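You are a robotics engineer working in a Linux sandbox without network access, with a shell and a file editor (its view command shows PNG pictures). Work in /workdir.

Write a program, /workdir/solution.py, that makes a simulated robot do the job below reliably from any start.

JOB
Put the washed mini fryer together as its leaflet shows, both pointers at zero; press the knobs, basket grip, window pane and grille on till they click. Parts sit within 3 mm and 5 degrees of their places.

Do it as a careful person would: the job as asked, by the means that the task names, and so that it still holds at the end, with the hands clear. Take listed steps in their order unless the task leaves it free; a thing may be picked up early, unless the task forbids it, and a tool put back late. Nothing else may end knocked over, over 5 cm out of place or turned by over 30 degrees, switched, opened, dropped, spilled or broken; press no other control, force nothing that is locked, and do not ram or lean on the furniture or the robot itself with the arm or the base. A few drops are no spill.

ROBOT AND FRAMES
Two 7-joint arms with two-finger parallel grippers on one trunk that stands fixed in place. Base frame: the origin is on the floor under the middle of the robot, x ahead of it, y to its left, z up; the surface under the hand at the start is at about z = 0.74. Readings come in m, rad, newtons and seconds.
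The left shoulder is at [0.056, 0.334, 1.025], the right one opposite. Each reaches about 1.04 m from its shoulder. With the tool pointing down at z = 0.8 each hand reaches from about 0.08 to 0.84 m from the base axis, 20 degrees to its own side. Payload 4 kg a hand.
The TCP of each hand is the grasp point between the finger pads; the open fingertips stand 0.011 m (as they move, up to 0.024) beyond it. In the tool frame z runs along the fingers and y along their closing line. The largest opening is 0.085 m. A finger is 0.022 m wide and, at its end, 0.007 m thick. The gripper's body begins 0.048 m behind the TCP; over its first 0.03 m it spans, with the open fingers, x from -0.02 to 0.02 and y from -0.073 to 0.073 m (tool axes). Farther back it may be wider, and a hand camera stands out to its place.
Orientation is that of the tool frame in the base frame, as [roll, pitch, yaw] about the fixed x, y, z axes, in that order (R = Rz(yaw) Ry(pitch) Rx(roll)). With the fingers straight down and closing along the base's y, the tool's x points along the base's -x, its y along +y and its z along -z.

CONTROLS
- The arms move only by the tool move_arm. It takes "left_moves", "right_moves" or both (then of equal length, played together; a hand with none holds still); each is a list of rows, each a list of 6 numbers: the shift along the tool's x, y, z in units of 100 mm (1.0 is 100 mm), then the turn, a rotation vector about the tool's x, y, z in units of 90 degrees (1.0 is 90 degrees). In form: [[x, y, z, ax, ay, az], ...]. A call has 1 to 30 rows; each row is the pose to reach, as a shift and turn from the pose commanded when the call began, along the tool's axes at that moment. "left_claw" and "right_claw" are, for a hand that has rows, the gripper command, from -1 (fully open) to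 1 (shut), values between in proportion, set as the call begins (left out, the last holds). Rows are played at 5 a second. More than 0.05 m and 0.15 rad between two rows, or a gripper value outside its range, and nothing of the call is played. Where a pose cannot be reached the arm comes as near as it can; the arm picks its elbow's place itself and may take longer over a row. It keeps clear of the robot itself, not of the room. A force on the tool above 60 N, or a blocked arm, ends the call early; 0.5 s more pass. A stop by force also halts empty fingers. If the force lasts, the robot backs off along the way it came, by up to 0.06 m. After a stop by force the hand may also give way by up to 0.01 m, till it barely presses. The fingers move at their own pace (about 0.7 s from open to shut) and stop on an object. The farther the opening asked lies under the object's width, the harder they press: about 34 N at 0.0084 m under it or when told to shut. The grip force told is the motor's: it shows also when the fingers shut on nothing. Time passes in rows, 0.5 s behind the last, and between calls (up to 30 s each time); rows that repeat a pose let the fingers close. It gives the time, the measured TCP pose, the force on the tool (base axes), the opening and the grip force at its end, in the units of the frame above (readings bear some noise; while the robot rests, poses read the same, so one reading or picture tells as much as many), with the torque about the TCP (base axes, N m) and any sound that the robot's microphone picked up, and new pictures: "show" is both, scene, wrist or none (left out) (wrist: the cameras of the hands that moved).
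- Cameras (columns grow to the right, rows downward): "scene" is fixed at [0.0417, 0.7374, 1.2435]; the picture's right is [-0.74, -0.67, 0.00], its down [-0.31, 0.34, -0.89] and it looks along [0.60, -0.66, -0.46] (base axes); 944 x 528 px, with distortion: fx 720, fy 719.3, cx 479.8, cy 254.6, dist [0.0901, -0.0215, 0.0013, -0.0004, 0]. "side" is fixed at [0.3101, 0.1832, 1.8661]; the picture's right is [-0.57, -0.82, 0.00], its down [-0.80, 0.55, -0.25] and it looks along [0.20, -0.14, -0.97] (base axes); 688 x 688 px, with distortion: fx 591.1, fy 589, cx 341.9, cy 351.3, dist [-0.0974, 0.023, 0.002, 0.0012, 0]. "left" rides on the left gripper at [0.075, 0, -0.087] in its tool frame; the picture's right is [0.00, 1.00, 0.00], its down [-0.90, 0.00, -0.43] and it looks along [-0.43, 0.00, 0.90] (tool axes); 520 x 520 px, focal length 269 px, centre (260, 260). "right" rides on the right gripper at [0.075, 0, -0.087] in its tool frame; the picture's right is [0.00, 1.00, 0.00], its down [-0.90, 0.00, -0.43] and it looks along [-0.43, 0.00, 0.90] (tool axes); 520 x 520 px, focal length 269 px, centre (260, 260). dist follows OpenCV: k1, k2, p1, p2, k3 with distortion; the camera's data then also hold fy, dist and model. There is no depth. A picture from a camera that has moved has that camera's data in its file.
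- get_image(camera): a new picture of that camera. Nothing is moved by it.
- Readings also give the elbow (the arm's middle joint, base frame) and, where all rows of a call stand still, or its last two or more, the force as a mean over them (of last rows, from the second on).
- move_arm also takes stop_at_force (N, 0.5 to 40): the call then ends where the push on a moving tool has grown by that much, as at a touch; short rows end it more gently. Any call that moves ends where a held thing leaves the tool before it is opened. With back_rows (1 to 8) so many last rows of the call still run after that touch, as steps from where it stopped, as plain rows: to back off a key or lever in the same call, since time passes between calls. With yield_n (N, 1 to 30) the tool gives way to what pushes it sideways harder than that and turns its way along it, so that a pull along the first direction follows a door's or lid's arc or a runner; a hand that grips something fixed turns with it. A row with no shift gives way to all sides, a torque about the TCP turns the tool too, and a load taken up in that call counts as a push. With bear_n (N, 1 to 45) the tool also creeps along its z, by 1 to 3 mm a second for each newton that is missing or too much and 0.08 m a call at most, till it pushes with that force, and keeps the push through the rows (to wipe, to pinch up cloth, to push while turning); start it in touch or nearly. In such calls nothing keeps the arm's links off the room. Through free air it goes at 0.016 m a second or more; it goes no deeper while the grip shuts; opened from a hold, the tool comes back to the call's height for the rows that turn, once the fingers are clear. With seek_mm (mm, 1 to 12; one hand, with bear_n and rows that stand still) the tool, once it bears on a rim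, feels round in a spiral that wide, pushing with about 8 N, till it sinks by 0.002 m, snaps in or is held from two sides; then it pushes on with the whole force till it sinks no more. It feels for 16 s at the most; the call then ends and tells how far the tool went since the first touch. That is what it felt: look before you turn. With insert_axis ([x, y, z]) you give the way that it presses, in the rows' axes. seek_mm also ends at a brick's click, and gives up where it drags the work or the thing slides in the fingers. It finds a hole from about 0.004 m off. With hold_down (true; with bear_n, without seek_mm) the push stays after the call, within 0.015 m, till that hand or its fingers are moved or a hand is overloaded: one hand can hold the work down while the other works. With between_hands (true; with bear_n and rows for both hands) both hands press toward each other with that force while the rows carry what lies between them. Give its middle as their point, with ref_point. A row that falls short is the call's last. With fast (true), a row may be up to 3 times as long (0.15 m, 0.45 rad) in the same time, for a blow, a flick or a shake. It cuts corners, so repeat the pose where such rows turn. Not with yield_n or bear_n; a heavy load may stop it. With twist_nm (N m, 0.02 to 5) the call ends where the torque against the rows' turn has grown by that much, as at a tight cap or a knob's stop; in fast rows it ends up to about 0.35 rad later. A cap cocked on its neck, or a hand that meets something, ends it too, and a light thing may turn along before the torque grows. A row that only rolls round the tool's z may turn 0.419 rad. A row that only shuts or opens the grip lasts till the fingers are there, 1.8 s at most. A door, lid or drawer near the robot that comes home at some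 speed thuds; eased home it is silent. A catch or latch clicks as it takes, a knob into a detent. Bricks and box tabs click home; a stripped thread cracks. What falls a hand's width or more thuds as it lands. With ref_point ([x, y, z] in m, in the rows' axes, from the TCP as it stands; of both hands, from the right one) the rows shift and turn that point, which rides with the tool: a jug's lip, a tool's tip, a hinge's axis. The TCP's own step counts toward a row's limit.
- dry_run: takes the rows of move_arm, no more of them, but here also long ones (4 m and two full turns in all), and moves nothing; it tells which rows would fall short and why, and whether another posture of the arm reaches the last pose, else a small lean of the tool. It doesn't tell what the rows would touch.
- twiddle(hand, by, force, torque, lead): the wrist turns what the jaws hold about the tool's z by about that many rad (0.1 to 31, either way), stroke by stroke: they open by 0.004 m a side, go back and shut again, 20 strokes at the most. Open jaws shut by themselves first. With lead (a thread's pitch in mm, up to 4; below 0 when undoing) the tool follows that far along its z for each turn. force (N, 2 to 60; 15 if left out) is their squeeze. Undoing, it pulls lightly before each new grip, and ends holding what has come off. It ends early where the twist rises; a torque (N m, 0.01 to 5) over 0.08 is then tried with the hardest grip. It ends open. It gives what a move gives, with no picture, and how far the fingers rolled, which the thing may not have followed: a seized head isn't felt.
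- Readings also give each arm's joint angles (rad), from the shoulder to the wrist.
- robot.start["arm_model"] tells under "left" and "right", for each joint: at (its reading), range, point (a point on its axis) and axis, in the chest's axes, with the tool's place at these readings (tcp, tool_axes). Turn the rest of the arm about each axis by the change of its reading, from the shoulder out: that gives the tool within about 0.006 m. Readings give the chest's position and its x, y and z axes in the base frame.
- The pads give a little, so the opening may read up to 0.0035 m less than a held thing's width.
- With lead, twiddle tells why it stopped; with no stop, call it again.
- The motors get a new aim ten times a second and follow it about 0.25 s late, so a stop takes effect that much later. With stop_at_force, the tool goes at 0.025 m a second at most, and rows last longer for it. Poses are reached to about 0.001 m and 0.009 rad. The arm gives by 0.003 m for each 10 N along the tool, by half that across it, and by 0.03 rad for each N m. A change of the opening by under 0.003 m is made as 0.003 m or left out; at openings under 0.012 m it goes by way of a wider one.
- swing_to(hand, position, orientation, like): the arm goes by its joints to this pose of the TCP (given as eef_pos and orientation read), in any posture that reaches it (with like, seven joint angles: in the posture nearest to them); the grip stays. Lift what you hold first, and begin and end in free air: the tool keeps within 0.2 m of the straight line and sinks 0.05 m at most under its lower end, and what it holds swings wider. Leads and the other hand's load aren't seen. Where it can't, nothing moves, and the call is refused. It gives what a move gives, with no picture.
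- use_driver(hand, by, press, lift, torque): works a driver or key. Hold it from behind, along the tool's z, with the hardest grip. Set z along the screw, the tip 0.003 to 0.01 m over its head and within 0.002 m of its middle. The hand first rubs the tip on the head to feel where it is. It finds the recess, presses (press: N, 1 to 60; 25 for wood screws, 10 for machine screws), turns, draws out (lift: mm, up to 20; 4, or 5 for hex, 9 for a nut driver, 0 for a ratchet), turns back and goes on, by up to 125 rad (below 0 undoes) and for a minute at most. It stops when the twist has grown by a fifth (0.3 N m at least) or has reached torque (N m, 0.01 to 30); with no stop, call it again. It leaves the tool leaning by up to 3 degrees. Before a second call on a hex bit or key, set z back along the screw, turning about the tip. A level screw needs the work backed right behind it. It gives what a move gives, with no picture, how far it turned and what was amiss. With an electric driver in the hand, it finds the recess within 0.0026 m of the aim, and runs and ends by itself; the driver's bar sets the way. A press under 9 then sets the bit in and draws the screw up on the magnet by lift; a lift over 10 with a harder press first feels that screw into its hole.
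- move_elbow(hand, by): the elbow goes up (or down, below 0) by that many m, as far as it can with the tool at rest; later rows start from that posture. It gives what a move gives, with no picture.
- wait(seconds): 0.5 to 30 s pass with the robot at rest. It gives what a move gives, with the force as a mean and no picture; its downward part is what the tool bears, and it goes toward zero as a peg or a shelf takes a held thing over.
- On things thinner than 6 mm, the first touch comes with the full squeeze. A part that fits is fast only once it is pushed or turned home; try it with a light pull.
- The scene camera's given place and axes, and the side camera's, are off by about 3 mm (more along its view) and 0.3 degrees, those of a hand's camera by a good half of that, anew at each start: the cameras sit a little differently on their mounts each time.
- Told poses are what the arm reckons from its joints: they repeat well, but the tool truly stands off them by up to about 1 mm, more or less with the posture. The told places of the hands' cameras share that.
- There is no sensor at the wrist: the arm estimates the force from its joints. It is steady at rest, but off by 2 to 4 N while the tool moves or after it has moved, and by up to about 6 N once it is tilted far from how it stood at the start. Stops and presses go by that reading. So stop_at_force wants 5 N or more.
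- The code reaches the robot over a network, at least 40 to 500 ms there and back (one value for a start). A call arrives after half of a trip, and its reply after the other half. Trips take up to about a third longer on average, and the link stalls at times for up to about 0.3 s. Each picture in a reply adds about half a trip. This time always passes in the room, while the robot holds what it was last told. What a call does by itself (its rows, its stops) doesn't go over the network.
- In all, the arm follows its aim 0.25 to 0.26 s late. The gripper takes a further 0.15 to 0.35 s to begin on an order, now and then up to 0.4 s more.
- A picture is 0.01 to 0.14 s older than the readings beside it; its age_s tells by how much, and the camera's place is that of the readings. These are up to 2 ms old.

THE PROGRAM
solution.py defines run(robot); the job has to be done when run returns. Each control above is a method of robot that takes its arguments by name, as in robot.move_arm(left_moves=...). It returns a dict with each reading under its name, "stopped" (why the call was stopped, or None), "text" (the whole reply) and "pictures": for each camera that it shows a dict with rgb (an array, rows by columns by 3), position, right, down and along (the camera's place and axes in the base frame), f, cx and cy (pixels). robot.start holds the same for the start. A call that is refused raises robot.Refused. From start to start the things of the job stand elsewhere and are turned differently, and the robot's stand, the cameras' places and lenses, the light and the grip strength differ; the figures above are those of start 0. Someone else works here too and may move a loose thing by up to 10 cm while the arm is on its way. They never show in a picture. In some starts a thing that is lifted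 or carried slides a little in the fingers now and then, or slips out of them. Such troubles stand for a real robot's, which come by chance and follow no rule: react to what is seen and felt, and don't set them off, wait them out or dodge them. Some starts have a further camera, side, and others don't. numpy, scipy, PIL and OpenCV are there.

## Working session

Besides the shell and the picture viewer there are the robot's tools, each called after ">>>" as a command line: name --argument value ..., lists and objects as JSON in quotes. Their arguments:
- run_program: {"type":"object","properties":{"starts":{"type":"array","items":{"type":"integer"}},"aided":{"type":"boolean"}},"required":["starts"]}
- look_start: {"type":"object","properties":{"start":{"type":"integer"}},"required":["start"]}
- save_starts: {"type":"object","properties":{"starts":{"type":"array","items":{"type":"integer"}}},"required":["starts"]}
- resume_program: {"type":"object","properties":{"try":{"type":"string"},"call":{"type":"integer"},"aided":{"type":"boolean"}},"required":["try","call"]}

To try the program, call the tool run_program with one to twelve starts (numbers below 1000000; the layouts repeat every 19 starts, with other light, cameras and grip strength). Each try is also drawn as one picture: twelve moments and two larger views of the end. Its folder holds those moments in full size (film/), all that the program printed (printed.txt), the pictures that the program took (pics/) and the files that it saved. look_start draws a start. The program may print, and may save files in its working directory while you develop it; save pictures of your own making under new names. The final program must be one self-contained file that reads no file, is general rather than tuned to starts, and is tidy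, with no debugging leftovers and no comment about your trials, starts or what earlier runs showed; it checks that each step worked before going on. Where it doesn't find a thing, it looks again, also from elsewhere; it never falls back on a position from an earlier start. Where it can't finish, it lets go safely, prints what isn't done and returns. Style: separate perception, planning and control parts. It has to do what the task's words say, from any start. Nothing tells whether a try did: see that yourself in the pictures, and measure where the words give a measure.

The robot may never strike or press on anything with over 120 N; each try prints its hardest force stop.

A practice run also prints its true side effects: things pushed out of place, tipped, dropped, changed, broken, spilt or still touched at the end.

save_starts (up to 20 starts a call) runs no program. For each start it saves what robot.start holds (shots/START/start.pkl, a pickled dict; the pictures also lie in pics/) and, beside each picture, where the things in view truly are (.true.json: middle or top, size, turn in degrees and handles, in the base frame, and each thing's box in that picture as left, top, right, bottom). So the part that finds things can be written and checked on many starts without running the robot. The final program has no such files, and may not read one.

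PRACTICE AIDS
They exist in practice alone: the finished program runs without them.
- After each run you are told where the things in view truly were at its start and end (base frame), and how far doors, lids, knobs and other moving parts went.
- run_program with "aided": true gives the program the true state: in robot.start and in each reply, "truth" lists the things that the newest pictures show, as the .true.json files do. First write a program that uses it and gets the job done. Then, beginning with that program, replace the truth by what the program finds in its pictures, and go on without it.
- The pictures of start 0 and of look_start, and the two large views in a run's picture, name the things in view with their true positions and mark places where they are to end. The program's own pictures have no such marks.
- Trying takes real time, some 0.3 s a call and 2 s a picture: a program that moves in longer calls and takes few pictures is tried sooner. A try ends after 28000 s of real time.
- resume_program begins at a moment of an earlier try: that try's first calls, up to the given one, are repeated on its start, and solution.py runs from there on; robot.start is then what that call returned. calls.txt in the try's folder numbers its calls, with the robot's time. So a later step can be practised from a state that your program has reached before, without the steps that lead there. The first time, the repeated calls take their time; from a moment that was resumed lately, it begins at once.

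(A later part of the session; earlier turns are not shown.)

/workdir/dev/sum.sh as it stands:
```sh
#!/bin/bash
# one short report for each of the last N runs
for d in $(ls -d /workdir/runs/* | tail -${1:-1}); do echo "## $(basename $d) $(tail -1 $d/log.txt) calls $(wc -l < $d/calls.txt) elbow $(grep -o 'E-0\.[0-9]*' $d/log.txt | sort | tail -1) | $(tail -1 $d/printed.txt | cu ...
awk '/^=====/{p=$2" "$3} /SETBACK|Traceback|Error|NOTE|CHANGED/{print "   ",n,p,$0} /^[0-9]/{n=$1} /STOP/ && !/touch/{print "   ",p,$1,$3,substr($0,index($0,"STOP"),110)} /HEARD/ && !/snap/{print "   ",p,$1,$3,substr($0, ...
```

>>> run_program --starts '[108,109,110,111,112,113,114,115]' --aided true

```text
start 108: the program ran to its end; ended at 779 s after 286 calls; force stops 0; side effects: none; picture: runs/025_start108/film.png
truly, at the start (base frame, m): enamel oil pan middle [0.6, 0.154, 0.786], turned -96.0 degrees; heating unit middle [0.556, -0.231, 0.809], turned -96.0 degrees; small mesh basket middle [0.55, 0.337, 0.786], turned -93.0 degrees; mini fryer cover middle [0.499, -0.395, 0.767], turned -89.0 degrees; grease filter pad middle [0.784, 0.267, 0.756], turned -94.0 degrees; charcoal filter pad middle [0.793, 0.382, 0.756], turned -94.0 degrees; pointer knob middle [0.755, 0.164, 0.748], turned -83.0 degrees; pointer knob middle [0.738, 0.097, 0.748], turned -85.0 degrees; basket grip middle [0.697, 0.311, 0.749], turned 178.0 degrees; window pane middle [0.721, -0.336, 0.746], turned -89.0 degrees; vent grille middle [0.821, -0.369, 0.746], turned -104.0 degrees; mini fryer housing middle [0.603, -0.05, 0.803], turned -90.0 degrees; golden spring roll middle [0.546, 0.495, 0.755], turned -3.0 degrees; golden spring roll middle [0.543, 0.543, 0.755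], turned 2.0 degrees; small nugget middle [0.641, 0.503, 0.754], turned 4.0 degrees; golden spring roll middle [0.546, 0.591, 0.755], turned -2.0 degrees
truly, at the end (base frame, m): enamel oil pan middle [0.594, -0.051, 0.817], turned -90.0 degrees; heating unit middle [0.811, -0.359, 0.855], turned 167.0 degrees; small mesh basket middle [0.55, 0.337, 0.786], turned -93.0 degrees; mini fryer cover middle [0.5, -0.395, 0.767], turned -90.0 degrees; grease filter pad middle [0.784, 0.267, 0.756], turned -94.0 degrees; charcoal filter pad middle [0.793, 0.382, 0.756], turned -94.0 degrees; pointer knob middle [0.755, 0.164, 0.748], turned -83.0 degrees; pointer knob middle [0.738, 0.097, 0.748], turned -85.0 degrees; basket grip middle [0.697, 0.311, 0.749], turned 178.0 degrees; window pane middle [0.714, -0.359, 0.746], turned -86.0 degrees; vent grille middle [0.82, -0.369, 0.746], turned -105.0 degrees; golden spring roll middle [0.546, 0.495, 0.755], turned -3.0 degrees; golden spring roll middle [0.543, 0.543, 0.755], turned 2.0 degrees; small nugget middle [0.641, 0.503, 0.754], turned 4.0 degrees; golden spring roll middle [0.546, 0.591, 0.755], turned -2.0 degrees; draining tray middle [0.61, 0.567, 0.746], turned -90.0 degrees
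the heating unit is not in the fingers; trying again
the heating unit is not to be seen; trying again
the heating unit is not to be seen; trying again
the heating unit is not to be seen; trying again
Not done heating unit

start 109: the program ran to its end; ended at 1477 s after 571 calls; force stops 0; side effects: mini basket was dropped, not set down; mini lid was dropped, not set down; mini head was dropped, not set down; picture: runs/025_start109/film.png
truly, at the start (base frame, m): enamel oil pan middle [0.51, 0.162, 0.786], turned -90.0 degrees; heating unit middle [0.663, -0.234, 0.809], turned -96.0 degrees; small mesh basket middle [0.479, 0.338, 0.786], turned -89.0 degrees; mini fryer cover middle [0.542, -0.426, 0.767], turned -84.0 degrees; grease filter pad middle [0.774, 0.253, 0.756], turned -97.0 degrees; charcoal filter pad middle [0.788, 0.368, 0.756], turned -97.0 degrees; pointer knob middle [0.7, 0.2, 0.748], turned -78.0 degrees; pointer knob middle [0.691, 0.097, 0.748], turned -95.0 degrees; basket grip middle [0.66, 0.338, 0.749], turned 166.0 degrees; window pane middle [0.706, -0.417, 0.746], turned -94.0 degrees; vent grille middle [0.805, -0.386, 0.746], turned -101.0 degrees; golden spring roll middle [0.546, 0.495, 0.755], turned -3.0 degrees; small nugget middle [0.641, 0.503, 0.754], turned 4.0 degrees; golden spring roll middle [0.543, 0.543, 0.755], turned 2.0 degrees; mini fryer housing middle [0.603, -0.05, 0.803], turned -90.0 degrees; small nugget middle [0.709, 0.503, 0.754], turned -3.0 degrees
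truly, at the end (base frame, m): enamel oil pan middle [0.594, -0.048, 0.817], turned -90.0 degrees; heating unit middle [0.634, -0.05, 0.847], turned -90.0 degrees; small mesh basket middle [0.559, -0.05, 0.835], turned -90.0 degrees; mini fryer cover middle [0.593, -0.048, 0.883], turned -90.0 degrees; grease filter pad middle [0.774, 0.253, 0.756], turned -97.0 degrees; charcoal filter pad middle [0.788, 0.368, 0.756], turned -97.0 degrees; pointer knob middle [0.714, -0.021, 0.917], turned -90.0 degrees; pointer knob middle [0.714, -0.077, 0.917], turned -89.0 degrees; basket grip middle [0.443, -0.05, 0.881], turned -90.0 degrees; window pane middle [0.706, -0.417, 0.746], turned -94.0 degrees; vent grille middle [0.805, -0.386, 0.746], turned -101.0 degrees; golden spring roll middle [0.546, 0.495, 0.755], turned -3.0 degrees; golden spring roll middle [0.543, 0.543, 0.755], turned 2.0 degrees; small nugget middle [0.641, 0.503, 0.754], turned 4.0 degrees; golden spring roll middle [0.546, 0.591, 0.755], turned -2.0 degrees; draining tray middle [0.61, 0.567, 0.746], turned -90.0 degrees
the heating unit is not in the fingers; trying again
the heating unit is not in the fingers; trying again
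the temperature knob is not in the fingers; trying again
the basket is not in the fingers; trying again
the cover is not in the fingers; trying again
up to cover done

start 110: the program ran to its end; ended at 1105 s after 351 calls; force stops 0; side effects: none; picture: runs/025_start110/film.png
truly, at the start (base frame, m): enamel oil pan middle [0.522, 0.15, 0.786], turned -94.0 degrees; heating unit middle [0.568, -0.234, 0.809], turned -91.0 degrees; small mesh basket middle [0.535, 0.356, 0.786], turned -84.0 degrees; mini fryer cover middle [0.493, -0.401, 0.767], turned -89.0 degrees; grease filter pad middle [0.809, 0.251, 0.756], turned -92.0 degrees; charcoal filter pad middle [0.813, 0.366, 0.756], turned -92.0 degrees; pointer knob middle [0.693, 0.208, 0.748], turned -65.0 degrees; pointer knob middle [0.719, 0.126, 0.748], turned -88.0 degrees; basket grip middle [0.721, 0.3, 0.749], turned -162.0 degrees; window pane middle [0.674, -0.368, 0.746], turned -100.0 degrees; vent grille middle [0.789, -0.367, 0.746], turned -104.0 degrees; golden spring roll middle [0.546, 0.495, 0.755], turned -3.0 degrees; golden spring roll middle [0.543, 0.543, 0.755], turned 2.0 degrees; small nugget middle [0.641, 0.503, 0.754], turned 4.0 degrees; golden spring roll middle [0.546, 0.591, 0.755], turned -2.0 degrees; mini fryer housing middle [0.603, -0.05, 0.803], turned -90.0 degrees
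truly, at the end (base frame, m): enamel oil pan middle [0.592, -0.049, 0.817], turned -90.0 degrees; heating unit middle [0.359, -0.198, 0.798], turned -31.0 degrees; small mesh basket middle [0.542, 0.303, 0.786], turned -82.0 degrees; mini fryer cover middle [0.493, -0.401, 0.767], turned -89.0 degrees; grease filter pad middle [0.809, 0.251, 0.756], turned -92.0 degrees; charcoal filter pad middle [0.813, 0.366, 0.756], turned -92.0 degrees; pointer knob middle [0.693, 0.208, 0.748], turned -65.0 degrees; pointer knob middle [0.719, 0.126, 0.748], turned -88.0 degrees; basket grip middle [0.721, 0.3, 0.749], turned -162.0 degrees; window pane middle [0.674, -0.368, 0.746], turned -100.0 degrees; vent grille middle [0.789, -0.367, 0.745], turned -104.0 degrees; golden spring roll middle [0.546, 0.495, 0.755], turned -3.0 degrees; golden spring roll middle [0.543, 0.543, 0.755], turned 2.0 degrees; small nugget middle [0.641, 0.503, 0.754], turned 4.0 degrees; draining tray middle [0.61, 0.567, 0.746], turned -90.0 degrees; small nugget middle [0.641, 0.567, 0.754], turned -10.0 degrees
the heating unit is not in the fingers; trying again
the heating unit is not to be seen; trying again
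the heating unit is not to be seen; trying again
the heating unit is not to be seen; trying again
Not done heating unit

start 111: the program ran to its end; ended at 995 s after 383 calls; force stops 0; side effects: none; picture: runs/025_start111/film.png
truly, at the start (base frame, m): enamel oil pan middle [0.582, 0.154, 0.786], turned -91.0 degrees; heating unit middle [0.59, -0.232, 0.809], turned -89.0 degrees; small mesh basket middle [0.443, 0.33, 0.786], turned -77.0 degrees; mini fryer cover middle [0.551, -0.418, 0.767], turned -78.0 degrees; grease filter pad middle [0.778, 0.234, 0.756], turned -88.0 degrees; charcoal filter pad middle [0.774, 0.349, 0.756], turned -88.0 degrees; pointer knob middle [0.758, 0.14, 0.748], turned -90.0 degrees; pointer knob middle [0.733, 0.077, 0.748], turned -86.0 degrees; basket grip middle [0.657, 0.305, 0.749], turned -176.0 degrees; window pane middle [0.724, -0.368, 0.746], turned -92.0 degrees; vent grille middle [0.905, -0.365, 0.746], turned -69.0 degrees; mini fryer housing middle [0.603, -0.05, 0.803], turned -90.0 degrees; golden spring roll middle [0.546, 0.495, 0.755], turned -3.0 degrees; golden spring roll middle [0.543, 0.543, 0.755], turned 2.0 degrees; small nugget middle [0.641, 0.503, 0.754], turned 4.0 degrees; drying board middle [0.776, 0.292, 0.746], turned -88.0 degrees
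truly, at the end (base frame, m): enamel oil pan middle [0.594, -0.05, 0.817], turned -89.0 degrees; heating unit middle [0.634, -0.05, 0.847], turned -90.0 degrees; small mesh basket middle [0.559, -0.052, 0.835], turned -90.0 degrees; mini fryer cover middle [0.594, -0.05, 0.883], turned -89.0 degrees; grease filter pad middle [0.778, 0.234, 0.756], turned -88.0 degrees; charcoal filter pad middle [0.774, 0.349, 0.756], turned -88.0 degrees; pointer knob middle [0.714, -0.022, 0.917], turned -87.0 degrees; pointer knob middle [0.714, -0.078, 0.917], turned -91.0 degrees; basket grip middle [0.443, -0.053, 0.881], turned -87.0 degrees; window pane middle [0.724, -0.368, 0.746], turned -92.0 degrees; vent grille middle [0.905, -0.365, 0.746], turned -69.0 degrees; golden spring roll middle [0.546, 0.495, 0.755], turned -3.0 degrees; golden spring roll middle [0.543, 0.543, 0.755], turned 2.0 degrees; small nugget middle [0.641, 0.503, 0.754], turned 4.0 degrees; draining tray middle [0.61, 0.567, 0.746], turned -90.0 degrees; small nugget middle [0.641, 0.567, 0.754], turned -10.0 degrees
the temperature knob is not in the fingers; trying again
the timer knob has moved; trying again
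the timer knob is not in the fingers; trying again
the basket is not in the fingers; trying again
the basket grip is not in the fingers; trying again
the cover is not in the fingers; trying again
up to cover done

start 112: the program ran to its end; ended at 1723 s after 552 calls; force stops 0; side effects: none; picture: runs/025_start112/film.png
truly, at the start (base frame, m): enamel oil pan middle [0.554, 0.148, 0.786], turned -95.0 degrees; heating unit middle [0.665, -0.229, 0.809], turned -87.0 degrees; small mesh basket middle [0.494, 0.324, 0.786], turned -83.0 degrees; mini fryer cover middle [0.561, -0.433, 0.767], turned -94.0 degrees; grease filter pad middle [0.774, 0.248, 0.756], turned -86.0 degrees; charcoal filter pad middle [0.767, 0.362, 0.756], turned -86.0 degrees; pointer knob middle [0.754, 0.142, 0.748], turned -93.0 degrees; pointer knob middle [0.725, 0.075, 0.748], turned -114.0 degrees; basket grip middle [0.624, 0.35, 0.749], turned -180.0 degrees; window pane middle [0.712, -0.383, 0.746], turned -89.0 degrees; mini fryer housing middle [0.603, -0.05, 0.803], turned -90.0 degrees; golden spring roll middle [0.546, 0.495, 0.755], turned -3.0 degrees; golden spring roll middle [0.543, 0.543, 0.755], turned 2.0 degrees; small nugget middle [0.641, 0.503, 0.754], turned 4.0 degrees; drying board middle [0.771, 0.305, 0.746], turned -86.0 degrees; golden spring roll middle [0.546, 0.591, 0.755], turned -2.0 degrees
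truly, at the end (base frame, m): enamel oil pan middle [0.591, -0.05, 0.817], turned -90.0 degrees; heating unit middle [0.501, 0.14, 0.809], turned -90.0 degrees; small mesh basket middle [0.494, 0.324, 0.786], turned -83.0 degrees; mini fryer cover middle [0.562, -0.438, 0.767], turned -92.0 degrees; grease filter pad middle [0.774, 0.248, 0.756], turned -86.0 degrees; charcoal filter pad middle [0.767, 0.362, 0.756], turned -86.0 degrees; pointer knob middle [0.754, 0.142, 0.748], turned -93.0 degrees; pointer knob middle [0.725, 0.075, 0.748], turned -114.0 degrees; basket grip middle [0.624, 0.35, 0.749], turned -180.0 degrees; window pane middle [0.712, -0.383, 0.746], turned -89.0 degrees; golden spring roll middle [0.546, 0.495, 0.755], turned -3.0 degrees; golden spring roll middle [0.543, 0.543, 0.755], turned 2.0 degrees; small nugget middle [0.641, 0.503, 0.754], turned 4.0 degrees; golden spring roll middle [0.546, 0.591, 0.755], turned -2.0 degrees; draining tray middle [0.61, 0.567, 0.746], turned -90.0 degrees; small nugget middle [0.641, 0.567, 0.754], turned -10.0 degrees
the heating unit is not in the fingers; trying again
the fingers met something above the heating unit; trying again
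the fingers met something above the heating unit; trying again
the fingers met something above the heating unit; trying again
the fingers met something above the heating unit; trying again
the heating unit is not to be seen; trying again
Not done heating unit

start 113: the program ran to its end; ended at 1258 s after 503 calls; force stops 0; side effects: none; picture: runs/025_start113/film.png
truly, at the start (base frame, m): enamel oil pan middle [0.584, 0.153, 0.786], turned -98.0 degrees; heating unit middle [0.518, -0.225, 0.809], turned -95.0 degrees; small mesh basket middle [0.578, 0.37, 0.786], turned -88.0 degrees; mini fryer cover middle [0.564, -0.396, 0.767], turned -83.0 degrees; grease filter pad middle [0.825, 0.232, 0.756], turned -89.0 degrees; charcoal filter pad middle [0.823, 0.347, 0.756], turned -89.0 degrees; pointer knob middle [0.724, 0.201, 0.748], turned -103.0 degrees; pointer knob middle [0.729, 0.122, 0.748], turned -109.0 degrees; basket grip middle [0.741, 0.32, 0.749], turned 155.0 degrees; window pane middle [0.713, -0.414, 0.746], turned -97.0 degrees; vent grille middle [0.715, -0.292, 0.746], turned -97.0 degrees; mini fryer housing middle [0.603, -0.05, 0.803], turned -90.0 degrees; golden spring roll middle [0.546, 0.495, 0.755], turned -3.0 degrees; golden spring roll middle [0.543, 0.543, 0.755], turned 2.0 degrees; small nugget middle [0.641, 0.503, 0.754], turned 4.0 degrees; mini fryer leaflet middle [0.89, -0.064, 0.873], turned -91.0 degrees
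truly, at the end (base frame, m): enamel oil pan middle [0.593, -0.05, 0.817], turned -90.0 degrees; heating unit middle [0.634, -0.05, 0.847], turned -90.0 degrees; small mesh basket middle [0.559, -0.051, 0.835], turned -90.0 degrees; mini fryer cover middle [0.593, -0.049, 0.883], turned -90.0 degrees; grease filter pad middle [0.825, 0.232, 0.756], turned -89.0 degrees; charcoal filter pad middle [0.823, 0.347, 0.756], turned -89.0 degrees; pointer knob middle [0.714, -0.022, 0.917], turned -88.0 degrees; pointer knob middle [0.714, -0.078, 0.917], turned -90.0 degrees; basket grip middle [0.443, -0.051, 0.881], turned -90.0 degrees; golden spring roll middle [0.546, 0.495, 0.755], turned -3.0 degrees; golden spring roll middle [0.543, 0.543, 0.755], turned 2.0 degrees; small nugget middle [0.641, 0.503, 0.754], turned 4.0 degrees; golden spring roll middle [0.546, 0.591, 0.755], turned -2.0 degrees; draining tray middle [0.61, 0.567, 0.746], turned -90.0 degrees; small nugget middle [0.641, 0.567, 0.754], turned -10.0 degrees; golden spring roll middle [0.543, 0.639, 0.755], turned 3.0 degrees
the heating unit is not in the fingers; trying again
the heating unit is not to be seen; trying again
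the heating unit is not in the fingers; trying again
the temperature knob is not in the fingers; trying again
the timer knob is not in the fingers; trying again
up to cover done

start 114: the program ran to its end; ended at 843 s after 381 calls; force stops 0; side effects: none; picture: runs/025_start114/film.png
truly, at the start (base frame, m): enamel oil pan middle [0.553, 0.147, 0.786], turned -85.0 degrees; heating unit middle [0.556, -0.228, 0.809], turned -84.0 degrees; small mesh basket middle [0.493, 0.341, 0.786], turned -68.0 degrees; mini fryer cover middle [0.509, -0.413, 0.767], turned -84.0 degrees; grease filter pad middle [0.775, 0.226, 0.756], turned -108.0 degrees; charcoal filter pad middle [0.81, 0.335, 0.756], turned -108.0 degrees; pointer knob middle [0.701, 0.218, 0.748], turned -96.0 degrees; pointer knob middle [0.699, 0.125, 0.748], turned -97.0 degrees; basket grip middle [0.651, 0.302, 0.749], turned 178.0 degrees; window pane middle [0.713, -0.368, 0.746], turned -71.0 degrees; vent grille middle [0.89, -0.376, 0.746], turned -71.0 degrees; golden spring roll middle [0.546, 0.495, 0.755], turned -3.0 degrees; golden spring roll middle [0.543, 0.543, 0.755], turned 2.0 degrees; small nugget middle [0.641, 0.503, 0.754], turned 4.0 degrees; golden spring roll middle [0.546, 0.591, 0.755], turned -2.0 degrees; small nugget middle [0.709, 0.503, 0.754], turned -3.0 degrees
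truly, at the end (base frame, m): enamel oil pan middle [0.592, -0.049, 0.817], turned -90.0 degrees; heating unit middle [0.634, -0.049, 0.847], turned -90.0 degrees; small mesh basket middle [0.552, -0.051, 0.835], turned -90.0 degrees; mini fryer cover middle [0.592, -0.048, 0.883], turned -90.0 degrees; grease filter pad middle [0.775, 0.226, 0.756], turned -108.0 degrees; charcoal filter pad middle [0.81, 0.335, 0.756], turned -108.0 degrees; pointer knob middle [0.714, -0.021, 0.917], turned -90.0 degrees; pointer knob middle [0.714, -0.077, 0.917], turned -91.0 degrees; basket grip middle [0.435, -0.051, 0.881], turned -90.0 degrees; window pane middle [0.713, -0.368, 0.746], turned -71.0 degrees; vent grille middle [0.89, -0.376, 0.746], turned -71.0 degrees; golden spring roll middle [0.546, 0.495, 0.755], turned -3.0 degrees; golden spring roll middle [0.543, 0.543, 0.755], turned 2.0 degrees; small nugget middle [0.641, 0.503, 0.754], turned 4.0 degrees; golden spring roll middle [0.546, 0.591, 0.755], turned -2.0 degrees; draining tray middle [0.61, 0.567, 0.746], turned -90.0 degrees
the temperature knob is not in the fingers; trying again
the timer knob is not in the fingers; trying again
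the basket is not in the fingers; trying again
the basket grip is not in the fingers; trying again
the basket grip does not go in; trying again
up to cover done

start 115: the program ran to its end; ended at 1585 s after 524 calls; force stops 0; side effects: none; picture: runs/025_start115/film.png
truly, at the start (base frame, m): enamel oil pan middle [0.599, 0.148, 0.786], turned -91.0 degrees; heating unit middle [0.586, -0.236, 0.809], turned -93.0 degrees; small mesh basket middle [0.555, 0.343, 0.786], turned -114.0 degrees; mini fryer cover middle [0.528, -0.415, 0.767], turned -100.0 degrees; grease filter pad middle [0.778, 0.241, 0.756], turned -88.0 degrees; charcoal filter pad middle [0.773, 0.356, 0.756], turned -88.0 degrees; pointer knob middle [0.728, 0.146, 0.748], turned -96.0 degrees; pointer knob middle [0.748, 0.088, 0.748], turned -91.0 degrees; basket grip middle [0.695, 0.325, 0.749], turned 178.0 degrees; window pane middle [0.691, -0.419, 0.746], turned -86.0 degrees; vent grille middle [0.799, -0.377, 0.746], turned -78.0 degrees; mini fryer housing middle [0.603, -0.05, 0.803], turned -90.0 degrees; golden spring roll middle [0.546, 0.495, 0.755], turned -3.0 degrees; golden spring roll middle [0.543, 0.543, 0.755], turned 2.0 degrees; mini fryer leaflet middle [0.902, -0.043, 0.873], turned -90.0 degrees; small nugget middle [0.641, 0.503, 0.754], turned 4.0 degrees
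truly, at the end (base frame, m): enamel oil pan middle [0.594, -0.048, 0.817], turned -90.0 degrees; heating unit middle [0.634, -0.049, 0.847], turned -89.0 degrees; small mesh basket middle [0.557, -0.046, 0.86], turned -98.0 degrees; mini fryer cover middle [0.528, -0.415, 0.767], turned -100.0 degrees; grease filter pad middle [0.778, 0.241, 0.756], turned -88.0 degrees; charcoal filter pad middle [0.773, 0.356, 0.756], turned -88.0 degrees; pointer knob middle [0.715, -0.076, 0.917], turned -89.0 degrees; pointer knob middle [0.714, -0.02, 0.917], turned -89.0 degrees; basket grip middle [0.695, 0.325, 0.749], turned 178.0 degrees; window pane middle [0.691, -0.419, 0.746], turned -86.0 degrees; golden spring roll middle [0.546, 0.495, 0.755], turned -3.0 degrees; golden spring roll middle [0.543, 0.543, 0.755], turned 2.0 degrees; small nugget middle [0.641, 0.503, 0.754], turned 4.0 degrees; golden spring roll middle [0.546, 0.591, 0.755], turned -2.0 degrees; draining tray middle [0.61, 0.567, 0.746], turned -90.0 degrees; small nugget middle [0.641, 0.567, 0.754], turned -10.0 degrees
the heating unit is not in the fingers; trying again
the heating unit is not to be seen; trying again
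the temperature knob has moved; trying again
the temperature knob is not in the fingers; trying again
the basket is not in the fingers; trying again
there is no way to the basket; trying again
there is no way to the basket; trying again
there is no way to the basket; trying again
Not done basket
```

```bash
cd /workdir; bash dev/sum.sh 8 22
```

```text
## 025_start108 END cpu 917 wall 3361 calls 286 elbow E-0.43 | Not done heating unit
 NOTE drops ['basket grip', 'heating unit']
 75 housing NOTE found basket (0.5501 0.3368 0.7397 y-3.3 t0.0)
 128 heating unit NOTE DROP heating unit frac 0.40 (0.6228 -0.2282 0.8831 y-0.6 t0.1)
 heating unit 129 grip<convey<insert HEARD thud
 132 heating unit SETBACK the heating unit is not in the fingers
 143 heating unit NOTE fallen heating unit None140
 183 heating unit NOTE found heating unit None
 183 heating unit SETBACK the heating unit is not to be seen
 193 heating unit NOTE fallen heating unit None368
 233 heating unit NOTE found heating unit None
 233 heating unit SETBACK the heating unit is not to be seen
 243 heating unit NOTE fallen heating unit None680
 283 heating unit NOTE found heating unit None
 283 heating unit SETBACK the heating unit is not to be seen
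## 025_start109 END cpu 1141 wall 4732 calls 571 elbow E-0.44 | up to cover done
 NOTE drops ['basket', 'cover', 'heating unit', 'temperature knob']
 73 heating unit NOTE DROP heating unit frac 0.28 (0.6359 -0.2252 0.8830 y-0.2 t0.2)
 heating unit 74 grip<convey<insert HEARD thud
 77 heating unit SETBACK the heating unit is not in the fingers
 97 heating unit NOTE fallen heating unit (0.6270 -0.2048 0.7778 y-10.2 t45.9)138
 97 heating unit NOTE righting (('right',), '(0.5395 0.1403 0.7404 y-150.0 t0.4)')141
 104 heating unit SETBACK the heating unit is not in the fingers
 119 heating unit NOTE fallen heating unit (0.6271 -0.2048 0.7779 y-10.3 t45.9)225
 119 heating unit NOTE righting (('right',), '(0.3805 -0.1803 0.7404 y30.0 t0.5)')230
 210 heating unit NOTE found heating unit (0.3556 -0.1874 0.7909 y-6.2 t79.3)
 210 heating unit NOTE righting (('right',), '(0.3781 -0.1330 0.7518 y147.8 t5.9)')529
 295 heating unit NOTE found heating unit (0.3672 -0.1569 0.7934 y107.2 t79.6)
 347 temperature knob NOTE DROP temperature knob frac 0.87 (0.7177 -0.0478 0.9374 y-0.4 t0.6)
 351 temperature knob SETBACK the temperature knob is not in the fingers
 366 temperature knob NOTE fallen temperature knob (0.7149 -0.0474 0.9086 y1.1 t0.0)898
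 366 temperature knob NOTE righting (('right',), '(0.5400 0.1400 0.7400 y-45.0 t0.0)')913
 388 temperature knob GAUGE 0.86 d[-0.3 0.9 0.4] a2.1 NOTE slid
 temperature knob 394 bear<insert<bring STOP 5 (left hand): it sank and bears again, or is held from two sides HEARD snap
 temperature knob 394 seek
 448 basket NOTE found basket (0.4093 0.3897 0.7406 y0.8 t0.0)
 455 basket NOTE DROP basket frac 0.62 (0.5438 0.1554 0.8686 y-0.1 t0.2)
 basket 456 grip<convey<insert HEARD thud
## 025_start110 END cpu 1618 wall 4845 calls 351 elbow E-0.49 | Not done heating unit
 NOTE drops ['basket', 'basket grip', 'cover', 'heating unit']
 76 heating unit NOTE DROP heating unit frac 0.82 (0.6361 -0.1092 0.8821 y0.1 t0.4)
 80 heating unit SETBACK the heating unit is not in the fingers
 92 heating unit NOTE fallen heating unit (0.7667 -0.3068 0.8156 y97.7 t147.6)82
 92 heating unit NOTE righting (('right',), '(0.4100 -0.2314 0.7861 y30.0 t60.4)')86
 166 heating unit NOTE found heating unit None
 189 heating unit NOTE fallen heating unit None560
 189 heating unit SETBACK the heating unit is not to be seen
 249 heating unit NOTE found heating unit None
 265 heating unit NOTE fallen heating unit None1128
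 265 heating unit SETBACK the heating unit is not to be seen
 325 heating unit NOTE found heating unit None
 347 heating unit NOTE fallen heating unit None1616
 347 heating unit SETBACK the heating unit is not to be seen
## 025_start111 END cpu 505 wall 2856 calls 383 elbow E-0.45 | up to cover done
 NOTE drops ['basket', 'basket grip', 'cover', 'temperature knob', 'timer knob']
 78 heating unit GAUGE 0.77 d[ 1.3 -0.3 -5.4] a0.4 NOTE slid
 103 temperature knob NOTE DROP temperature knob frac 0.85 (0.7190 -0.0495 0.9367 y-0.1 t0.2)
 107 temperature knob SETBACK the temperature knob is not in the fingers
 122 temperature knob NOTE fallen temperature knob (0.7180 -0.0484 0.9076 y1.5 t0.0)87
 151 timer knob SETBACK the timer knob has moved
 164 timer knob NOTE found timer knob (0.6795 0.2007 0.7401 y2.3 t0.0)
 171 timer knob NOTE DROP timer knob frac 0.50 (0.7175 0.1106 0.8876 y-0.3 t0.1)
 175 timer knob SETBACK the timer knob is not in the fingers
 190 timer knob NOTE fallen timer knob (0.7213 0.1002 0.7399 y6.2 t0.0)116
 198 timer knob GAUGE 0.89 d[-0.1 0.7 0.9] a2.0 NOTE slid
 timer knob 204 bear<insert<bring STOP 5 (left hand): it sank and bears again, or is held from two sides HEARD snap
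 timer knob 204 seek
 227 basket NOTE DROP basket frac 0.94 (0.5598 -0.0360 0.8912 y-0.2 t0.4)
 231 basket SETBACK the basket is not in the fingers
 242 basket NOTE fallen basket (0.5593 -0.0516 0.7905 y3.0 t0.2) cpu229
 261 basket grip NOTE DROP basket grip frac 0.89 (0.4717 0.0229 0.9037 y3.3 t0.6)
 basket grip 262 grip<convey<insert HEARD thud
 265 basket grip SETBACK the basket grip is not in the fingers
 280 basket grip NOTE fallen basket grip (0.4539 0.1067 0.7397 y80.7 t0.0)263
 basket grip 294 bear<insert<bring STOP 5 (left hand): it sank and bears again, or is held from two sides 
 basket grip 294 seek
## 025_start112 END cpu 2174 wall 6046 calls 552 elbow E-0.39 | Not done heating unit
 NOTE drops ['basket grip', 'cover', 'heating unit', 'timer knob']
 72 heating unit NOTE DROP heating unit frac 0.56 (0.6370 -0.1366 0.8816 y-0.5 t0.4)
 76 heating unit SETBACK the heating unit is not in the fingers
 89 heating unit NOTE fallen heating unit (0.6675 -0.1404 0.8478 y-74.0 t89.3)129
 89 heating unit NOTE righting (('right',), '(0.3746 0.0694 0.7557 y-60.0 t9.3)')131
 95 heating unit SETBACK the fingers met something above the heating unit
 108 heating unit NOTE fallen heating unit (0.6674 -0.1404 0.8480 y-67.4 t89.3)198
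 108 heating unit NOTE righting (('right',), '(0.3746 0.0694 0.7557 y-60.0 t9.3)')201
 114 heating unit SETBACK the fingers met something above the heating unit
 127 heating unit NOTE fallen heating unit (0.6672 -0.1403 0.8473 y-71.1 t89.3)311
 127 heating unit NOTE righting (('right',), '(0.3746 0.0694 0.7557 y-60.0 t9.3)')315
 133 heating unit SETBACK the fingers met something above the heating unit
 144 heating unit NOTE fallen heating unit None479
 152 heating unit NOTE found heating unit (0.6673 -0.1404 0.8483 y-43.0 t89.2)
 152 heating unit NOTE righting (('right',), '(0.3746 0.0693 0.7556 y-60.0 t9.2)')533
 158 heating unit SETBACK the fingers met something above the heating unit
 169 heating unit NOTE found heating unit (0.6671 -0.1406 0.8482 y-46.3 t89.2)
 169 heating unit NOTE righting (('right',), '(0.3746 0.0693 0.7555 y-60.0 t9.2)')591
 heating unit 182 travel<park<travel HEARD thud
 238 heating unit NOTE found heating unit None
 249 heating unit MEASURE heating unit (0.4340 -0.4429 0.8078 y73.1 t144.2) CHANGED
 253 heating unit NOTE fallen heating unit (0.4346 -0.4430 0.8076 y73.2 t144.2)907
## 025_start113 END cpu 1302 wall 4755 calls 503 elbow E-0.44 | up to cover done
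 NOTE drops ['heating unit', 'temperature knob', 'timer knob']
 74 heating unit NOTE DROP heating unit frac 0.34 (0.5568 -0.1655 0.8863 y-3.2 t0.2)
 78 heating unit SETBACK the heating unit is not in the fingers
 89 heating unit NOTE fallen heating unit None168
 128 heating unit NOTE found heating unit None
 128 heating unit SETBACK the heating unit is not to be seen
 138 heating unit NOTE fallen heating unit (0.7590 -0.0722 0.8795 y-114.8 t72.5)527
 138 heating unit NOTE righting (('right',), '(0.5298 0.1459 0.7582 y150.0 t9.7)')532
 145 heating unit SETBACK the heating unit is not in the fingers
 158 heating unit NOTE fallen heating unit None788
 204 heating unit NOTE found heating unit (0.8185 -0.2353 0.8319 y-162.1 t74.7)
 204 heating unit NOTE righting (('right',), '(0.5405 0.1797 0.7406 y-30.0 t0.3)')1035
 234 heating unit NOTE found heating unit (0.5224 0.1265 0.7921 y-43.2 t79.5)
 234 heating unit NOTE righting (('left',), '(0.3808 0.0602 0.7406 y-60.0 t0.6)')1204
 246 heating unit MEASURE heating unit (0.3586 0.0610 0.7397 y-67.7 t0.2) CHANGED
 283 temperature knob NOTE DROP temperature knob frac 0.32 (0.7220 0.0830 0.9253 y-7.8 t0.4)
 temperature knob 284 grip<convey<insert HEARD thud
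 287 temperature knob SETBACK the temperature knob is not in the fingers
 302 temperature knob NOTE fallen temperature knob (0.7252 0.0890 0.7400 y-8.4 t0.0)1232
 temperature knob 317 bear<insert<bring STOP 5 (left hand): it sank and bears again, or is held from two sides HEARD snap
 temperature knob 317 seek
 340 timer knob NOTE DROP timer knob frac 0.79 (0.7177 0.0513 0.9370 y-0.1 t0.1)
## 025_start114 END cpu 192 wall 1931 calls 381 elbow E-0.42 | up to cover done
 NOTE drops ['basket', 'basket grip', 'temperature knob', 'timer knob']
 99 temperature knob NOTE DROP temperature knob frac 0.89 (0.7187 -0.0483 0.9379 y-0.2 t0.3)
 103 temperature knob SETBACK the temperature knob is not in the fingers
 118 temperature knob NOTE fallen temperature knob (0.7178 -0.0475 0.9078 y0.2 t0.0)78
 152 timer knob NOTE DROP timer knob frac 0.32 (0.7127 0.1518 0.8279 y-2.7 t0.1)
 timer knob 153 grip<convey<insert HEARD thud
 156 timer knob SETBACK the timer knob is not in the fingers
 171 timer knob NOTE fallen timer knob (0.7109 0.1573 0.7403 y-2.8 t0.0)91
 206 basket NOTE DROP basket frac 0.45 (0.5449 0.1770 0.8482 y5.1 t0.3)
 basket 207 grip<convey<insert HEARD thud
 210 basket SETBACK the basket is not in the fingers
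 224 basket NOTE fallen basket (0.5379 0.1771 0.7402 y4.9 t0.2) cpu119
 258 basket grip NOTE DROP basket grip frac 0.54 (0.4850 0.1137 0.8060 y18.6 t0.1)
 basket grip 259 grip<convey<insert HEARD thud
 262 basket grip SETBACK the basket grip is not in the fingers
 277 basket grip NOTE fallen basket grip (0.5022 0.1210 0.7402 y19.7 t0.0)153
 basket grip 291 seek
 basket grip 300 seek
 basket grip 309 seek
 311 basket grip SETBACK the basket grip does not go in
 330 basket grip NOTE found basket grip (0.4997 0.1206 0.7401 y19.8 t0.0)
 338 basket grip GAUGE 0.87 d[ 2.3 -0.2 1.8] a1.1 NOTE slid
## 025_start115 END cpu 1748 wall 5532 calls 524 elbow E-0.41 | Not done basket
 NOTE drops ['basket', 'basket grip', 'heating unit', 'temperature knob']
 75 heating unit NOTE DROP heating unit frac 0.24 (0.6108 -0.2317 0.8674 y-1.6 t0.5)
 heating unit 76 grip<convey<insert HEARD thud
 79 heating unit SETBACK the heating unit is not in the fingers
 90 heating unit NOTE fallen heating unit None235
 153 heating unit NOTE found heating unit None
 153 heating unit SETBACK the heating unit is not to be seen
 167 heating unit NOTE fallen heating unit None752
 226 heating unit NOTE found heating unit (0.6198 -0.2358 0.7924 y-9.0 t79.5)
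 226 heating unit NOTE righting (('right',), '(0.4460 0.1386 0.7625 y-125.4 t11.7)')1066
 306 heating unit NOTE found heating unit (0.4613 0.1479 0.7940 y-160.3 t79.6)
 306 heating unit NOTE righting (('left',), '(0.4997 0.1394 0.7405 y-180.0 t0.5)')1417
 362 temperature knob SETBACK the temperature knob has moved
 375 temperature knob NOTE found temperature knob (0.6987 0.1019 0.7401 y-32.1 t0.0)
 383 temperature knob NOTE DROP temperature knob frac 0.66 (0.7190 0.0131 0.9382 y0.4 t0.2)
 temperature knob 384 grip<convey<insert HEARD thud
 387 temperature knob SETBACK the temperature knob is not in the fingers
 401 temperature knob MEASURE temperature knob (0.7054 0.2070 0.7545 y107.3 t89.2) CHANGED
 403 temperature knob NOTE fallen temperature knob (0.7053 0.2073 0.7544 y106.7 t89.2)1460
 403 temperature knob NOTE righting (('left',), '(0.5030 0.1417 0.7459 y46.4 t24.2)')1470
 422 temperature knob NOTE found temperature knob (0.4979 0.1406 0.7401 y-10.0 t0.0)
 486 basket NOTE DROP basket frac 0.87 (0.5599 0.0100 0.8916 y-0.3 t0.1)
```

```bash
cd /workdir; for d in runs/01[2-6]* runs/022* runs/024*; do echo "$(basename $d): $(grep -h 'trying again' $d/printed.txt | sed 's/; trying again//;s/the //g' | uniq -c | tr -s ' ' | tr '\n' ';' | cut -c1-220) $(grep -c 'left the tool' $d/log.txt)"; done
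```

```text
012_start23:  1 oil pan has moved; 1 oil pan does not go in; 6 oil pan was not found; 0
012_start27:  1 timer knob is not in fingers; 7 timer knob was not found; 1
012_start30:  1 oil pan is not in fingers; 7 oil pan was not found; 1
012_start35:  0
013_start30:  
014_start20:  0
014_start21:  1 timer knob has moved; 1 grease filter pad is not in fingers; 0
014_start22:  0
014_start24:  0
014_start25:  1 oil pan has moved; 0
014_start26:  0
014_start28:  0
014_start29:  0
014_start31:  1 basket is not in fingers; 1 grease filter pad is not in fingers; 2
014_start32:  1 basket grip has moved; 0
014_start33:  1 heating unit has moved; 0
014_start34:  1 basket is not in fingers; 1 basket grip has moved; 1
015_start24:  3 left arm was stopped on its way; 7 charcoal filter pad is not to be seen; 0
016_start40:  6 basket is not where it was; 1 basket grip does not go in; 0
016_start41:  1 timer knob is not in fingers; 7 timer knob is not to be seen; 1
016_start42:  1 window pane is not in fingers; 7 window pane has moved; 1
016_start43:  1 fingers met something above oil pan; 0
016_start44:  0
016_start45:  1 timer knob is not in fingers; 8 basket is not to be seen; 1
016_start46:  1 oil pan does not go in; 1 basket is not in fingers; 1 grease filter pad is out of reach; 2 grease filter pad is not to be seen; 1 grease filter pad is out of reach; 1 grease filter pad is not to be seen; 1
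016_start47:  1 oil pan is not in fingers; 7 oil pan is not to be seen; 1
022_start68:  1 oil pan has moved; 1 fingers met something above basket; 1 cover is not in fingers; 1 grille is not in fingers; 2
022_start69:  2 grease filter pad is not in fingers; 1 grease filter pad has moved; 3 there is no way to grease filter pad; 1
022_start70:  1 grease filter pad is not in fingers; 1 charcoal filter pad has moved; 1 there is no way to charcoal filter pad; 9 charcoal filter pad has moved; 1
022_start71:  0
022_start72:  1 basket is not in fingers; 1
022_start73:  1 cover has moved; 0
022_start74:  0
022_start75:  1 heating unit is not in fingers; 1 grease filter pad is not in fingers; 3 there is no way to grease filter pad; 2
024_start76:  0
024_start77:  1 basket grip is not in fingers; 1
024_start78:  0
024_start79:  0
024_start80:  0
024_start81:  0
024_start82:  1 window pane is not in fingers; 2 charcoal filter pad is not in fingers; 4
024_start83:  0grep: runs/013_start30/log.txt: No such file or directory
```

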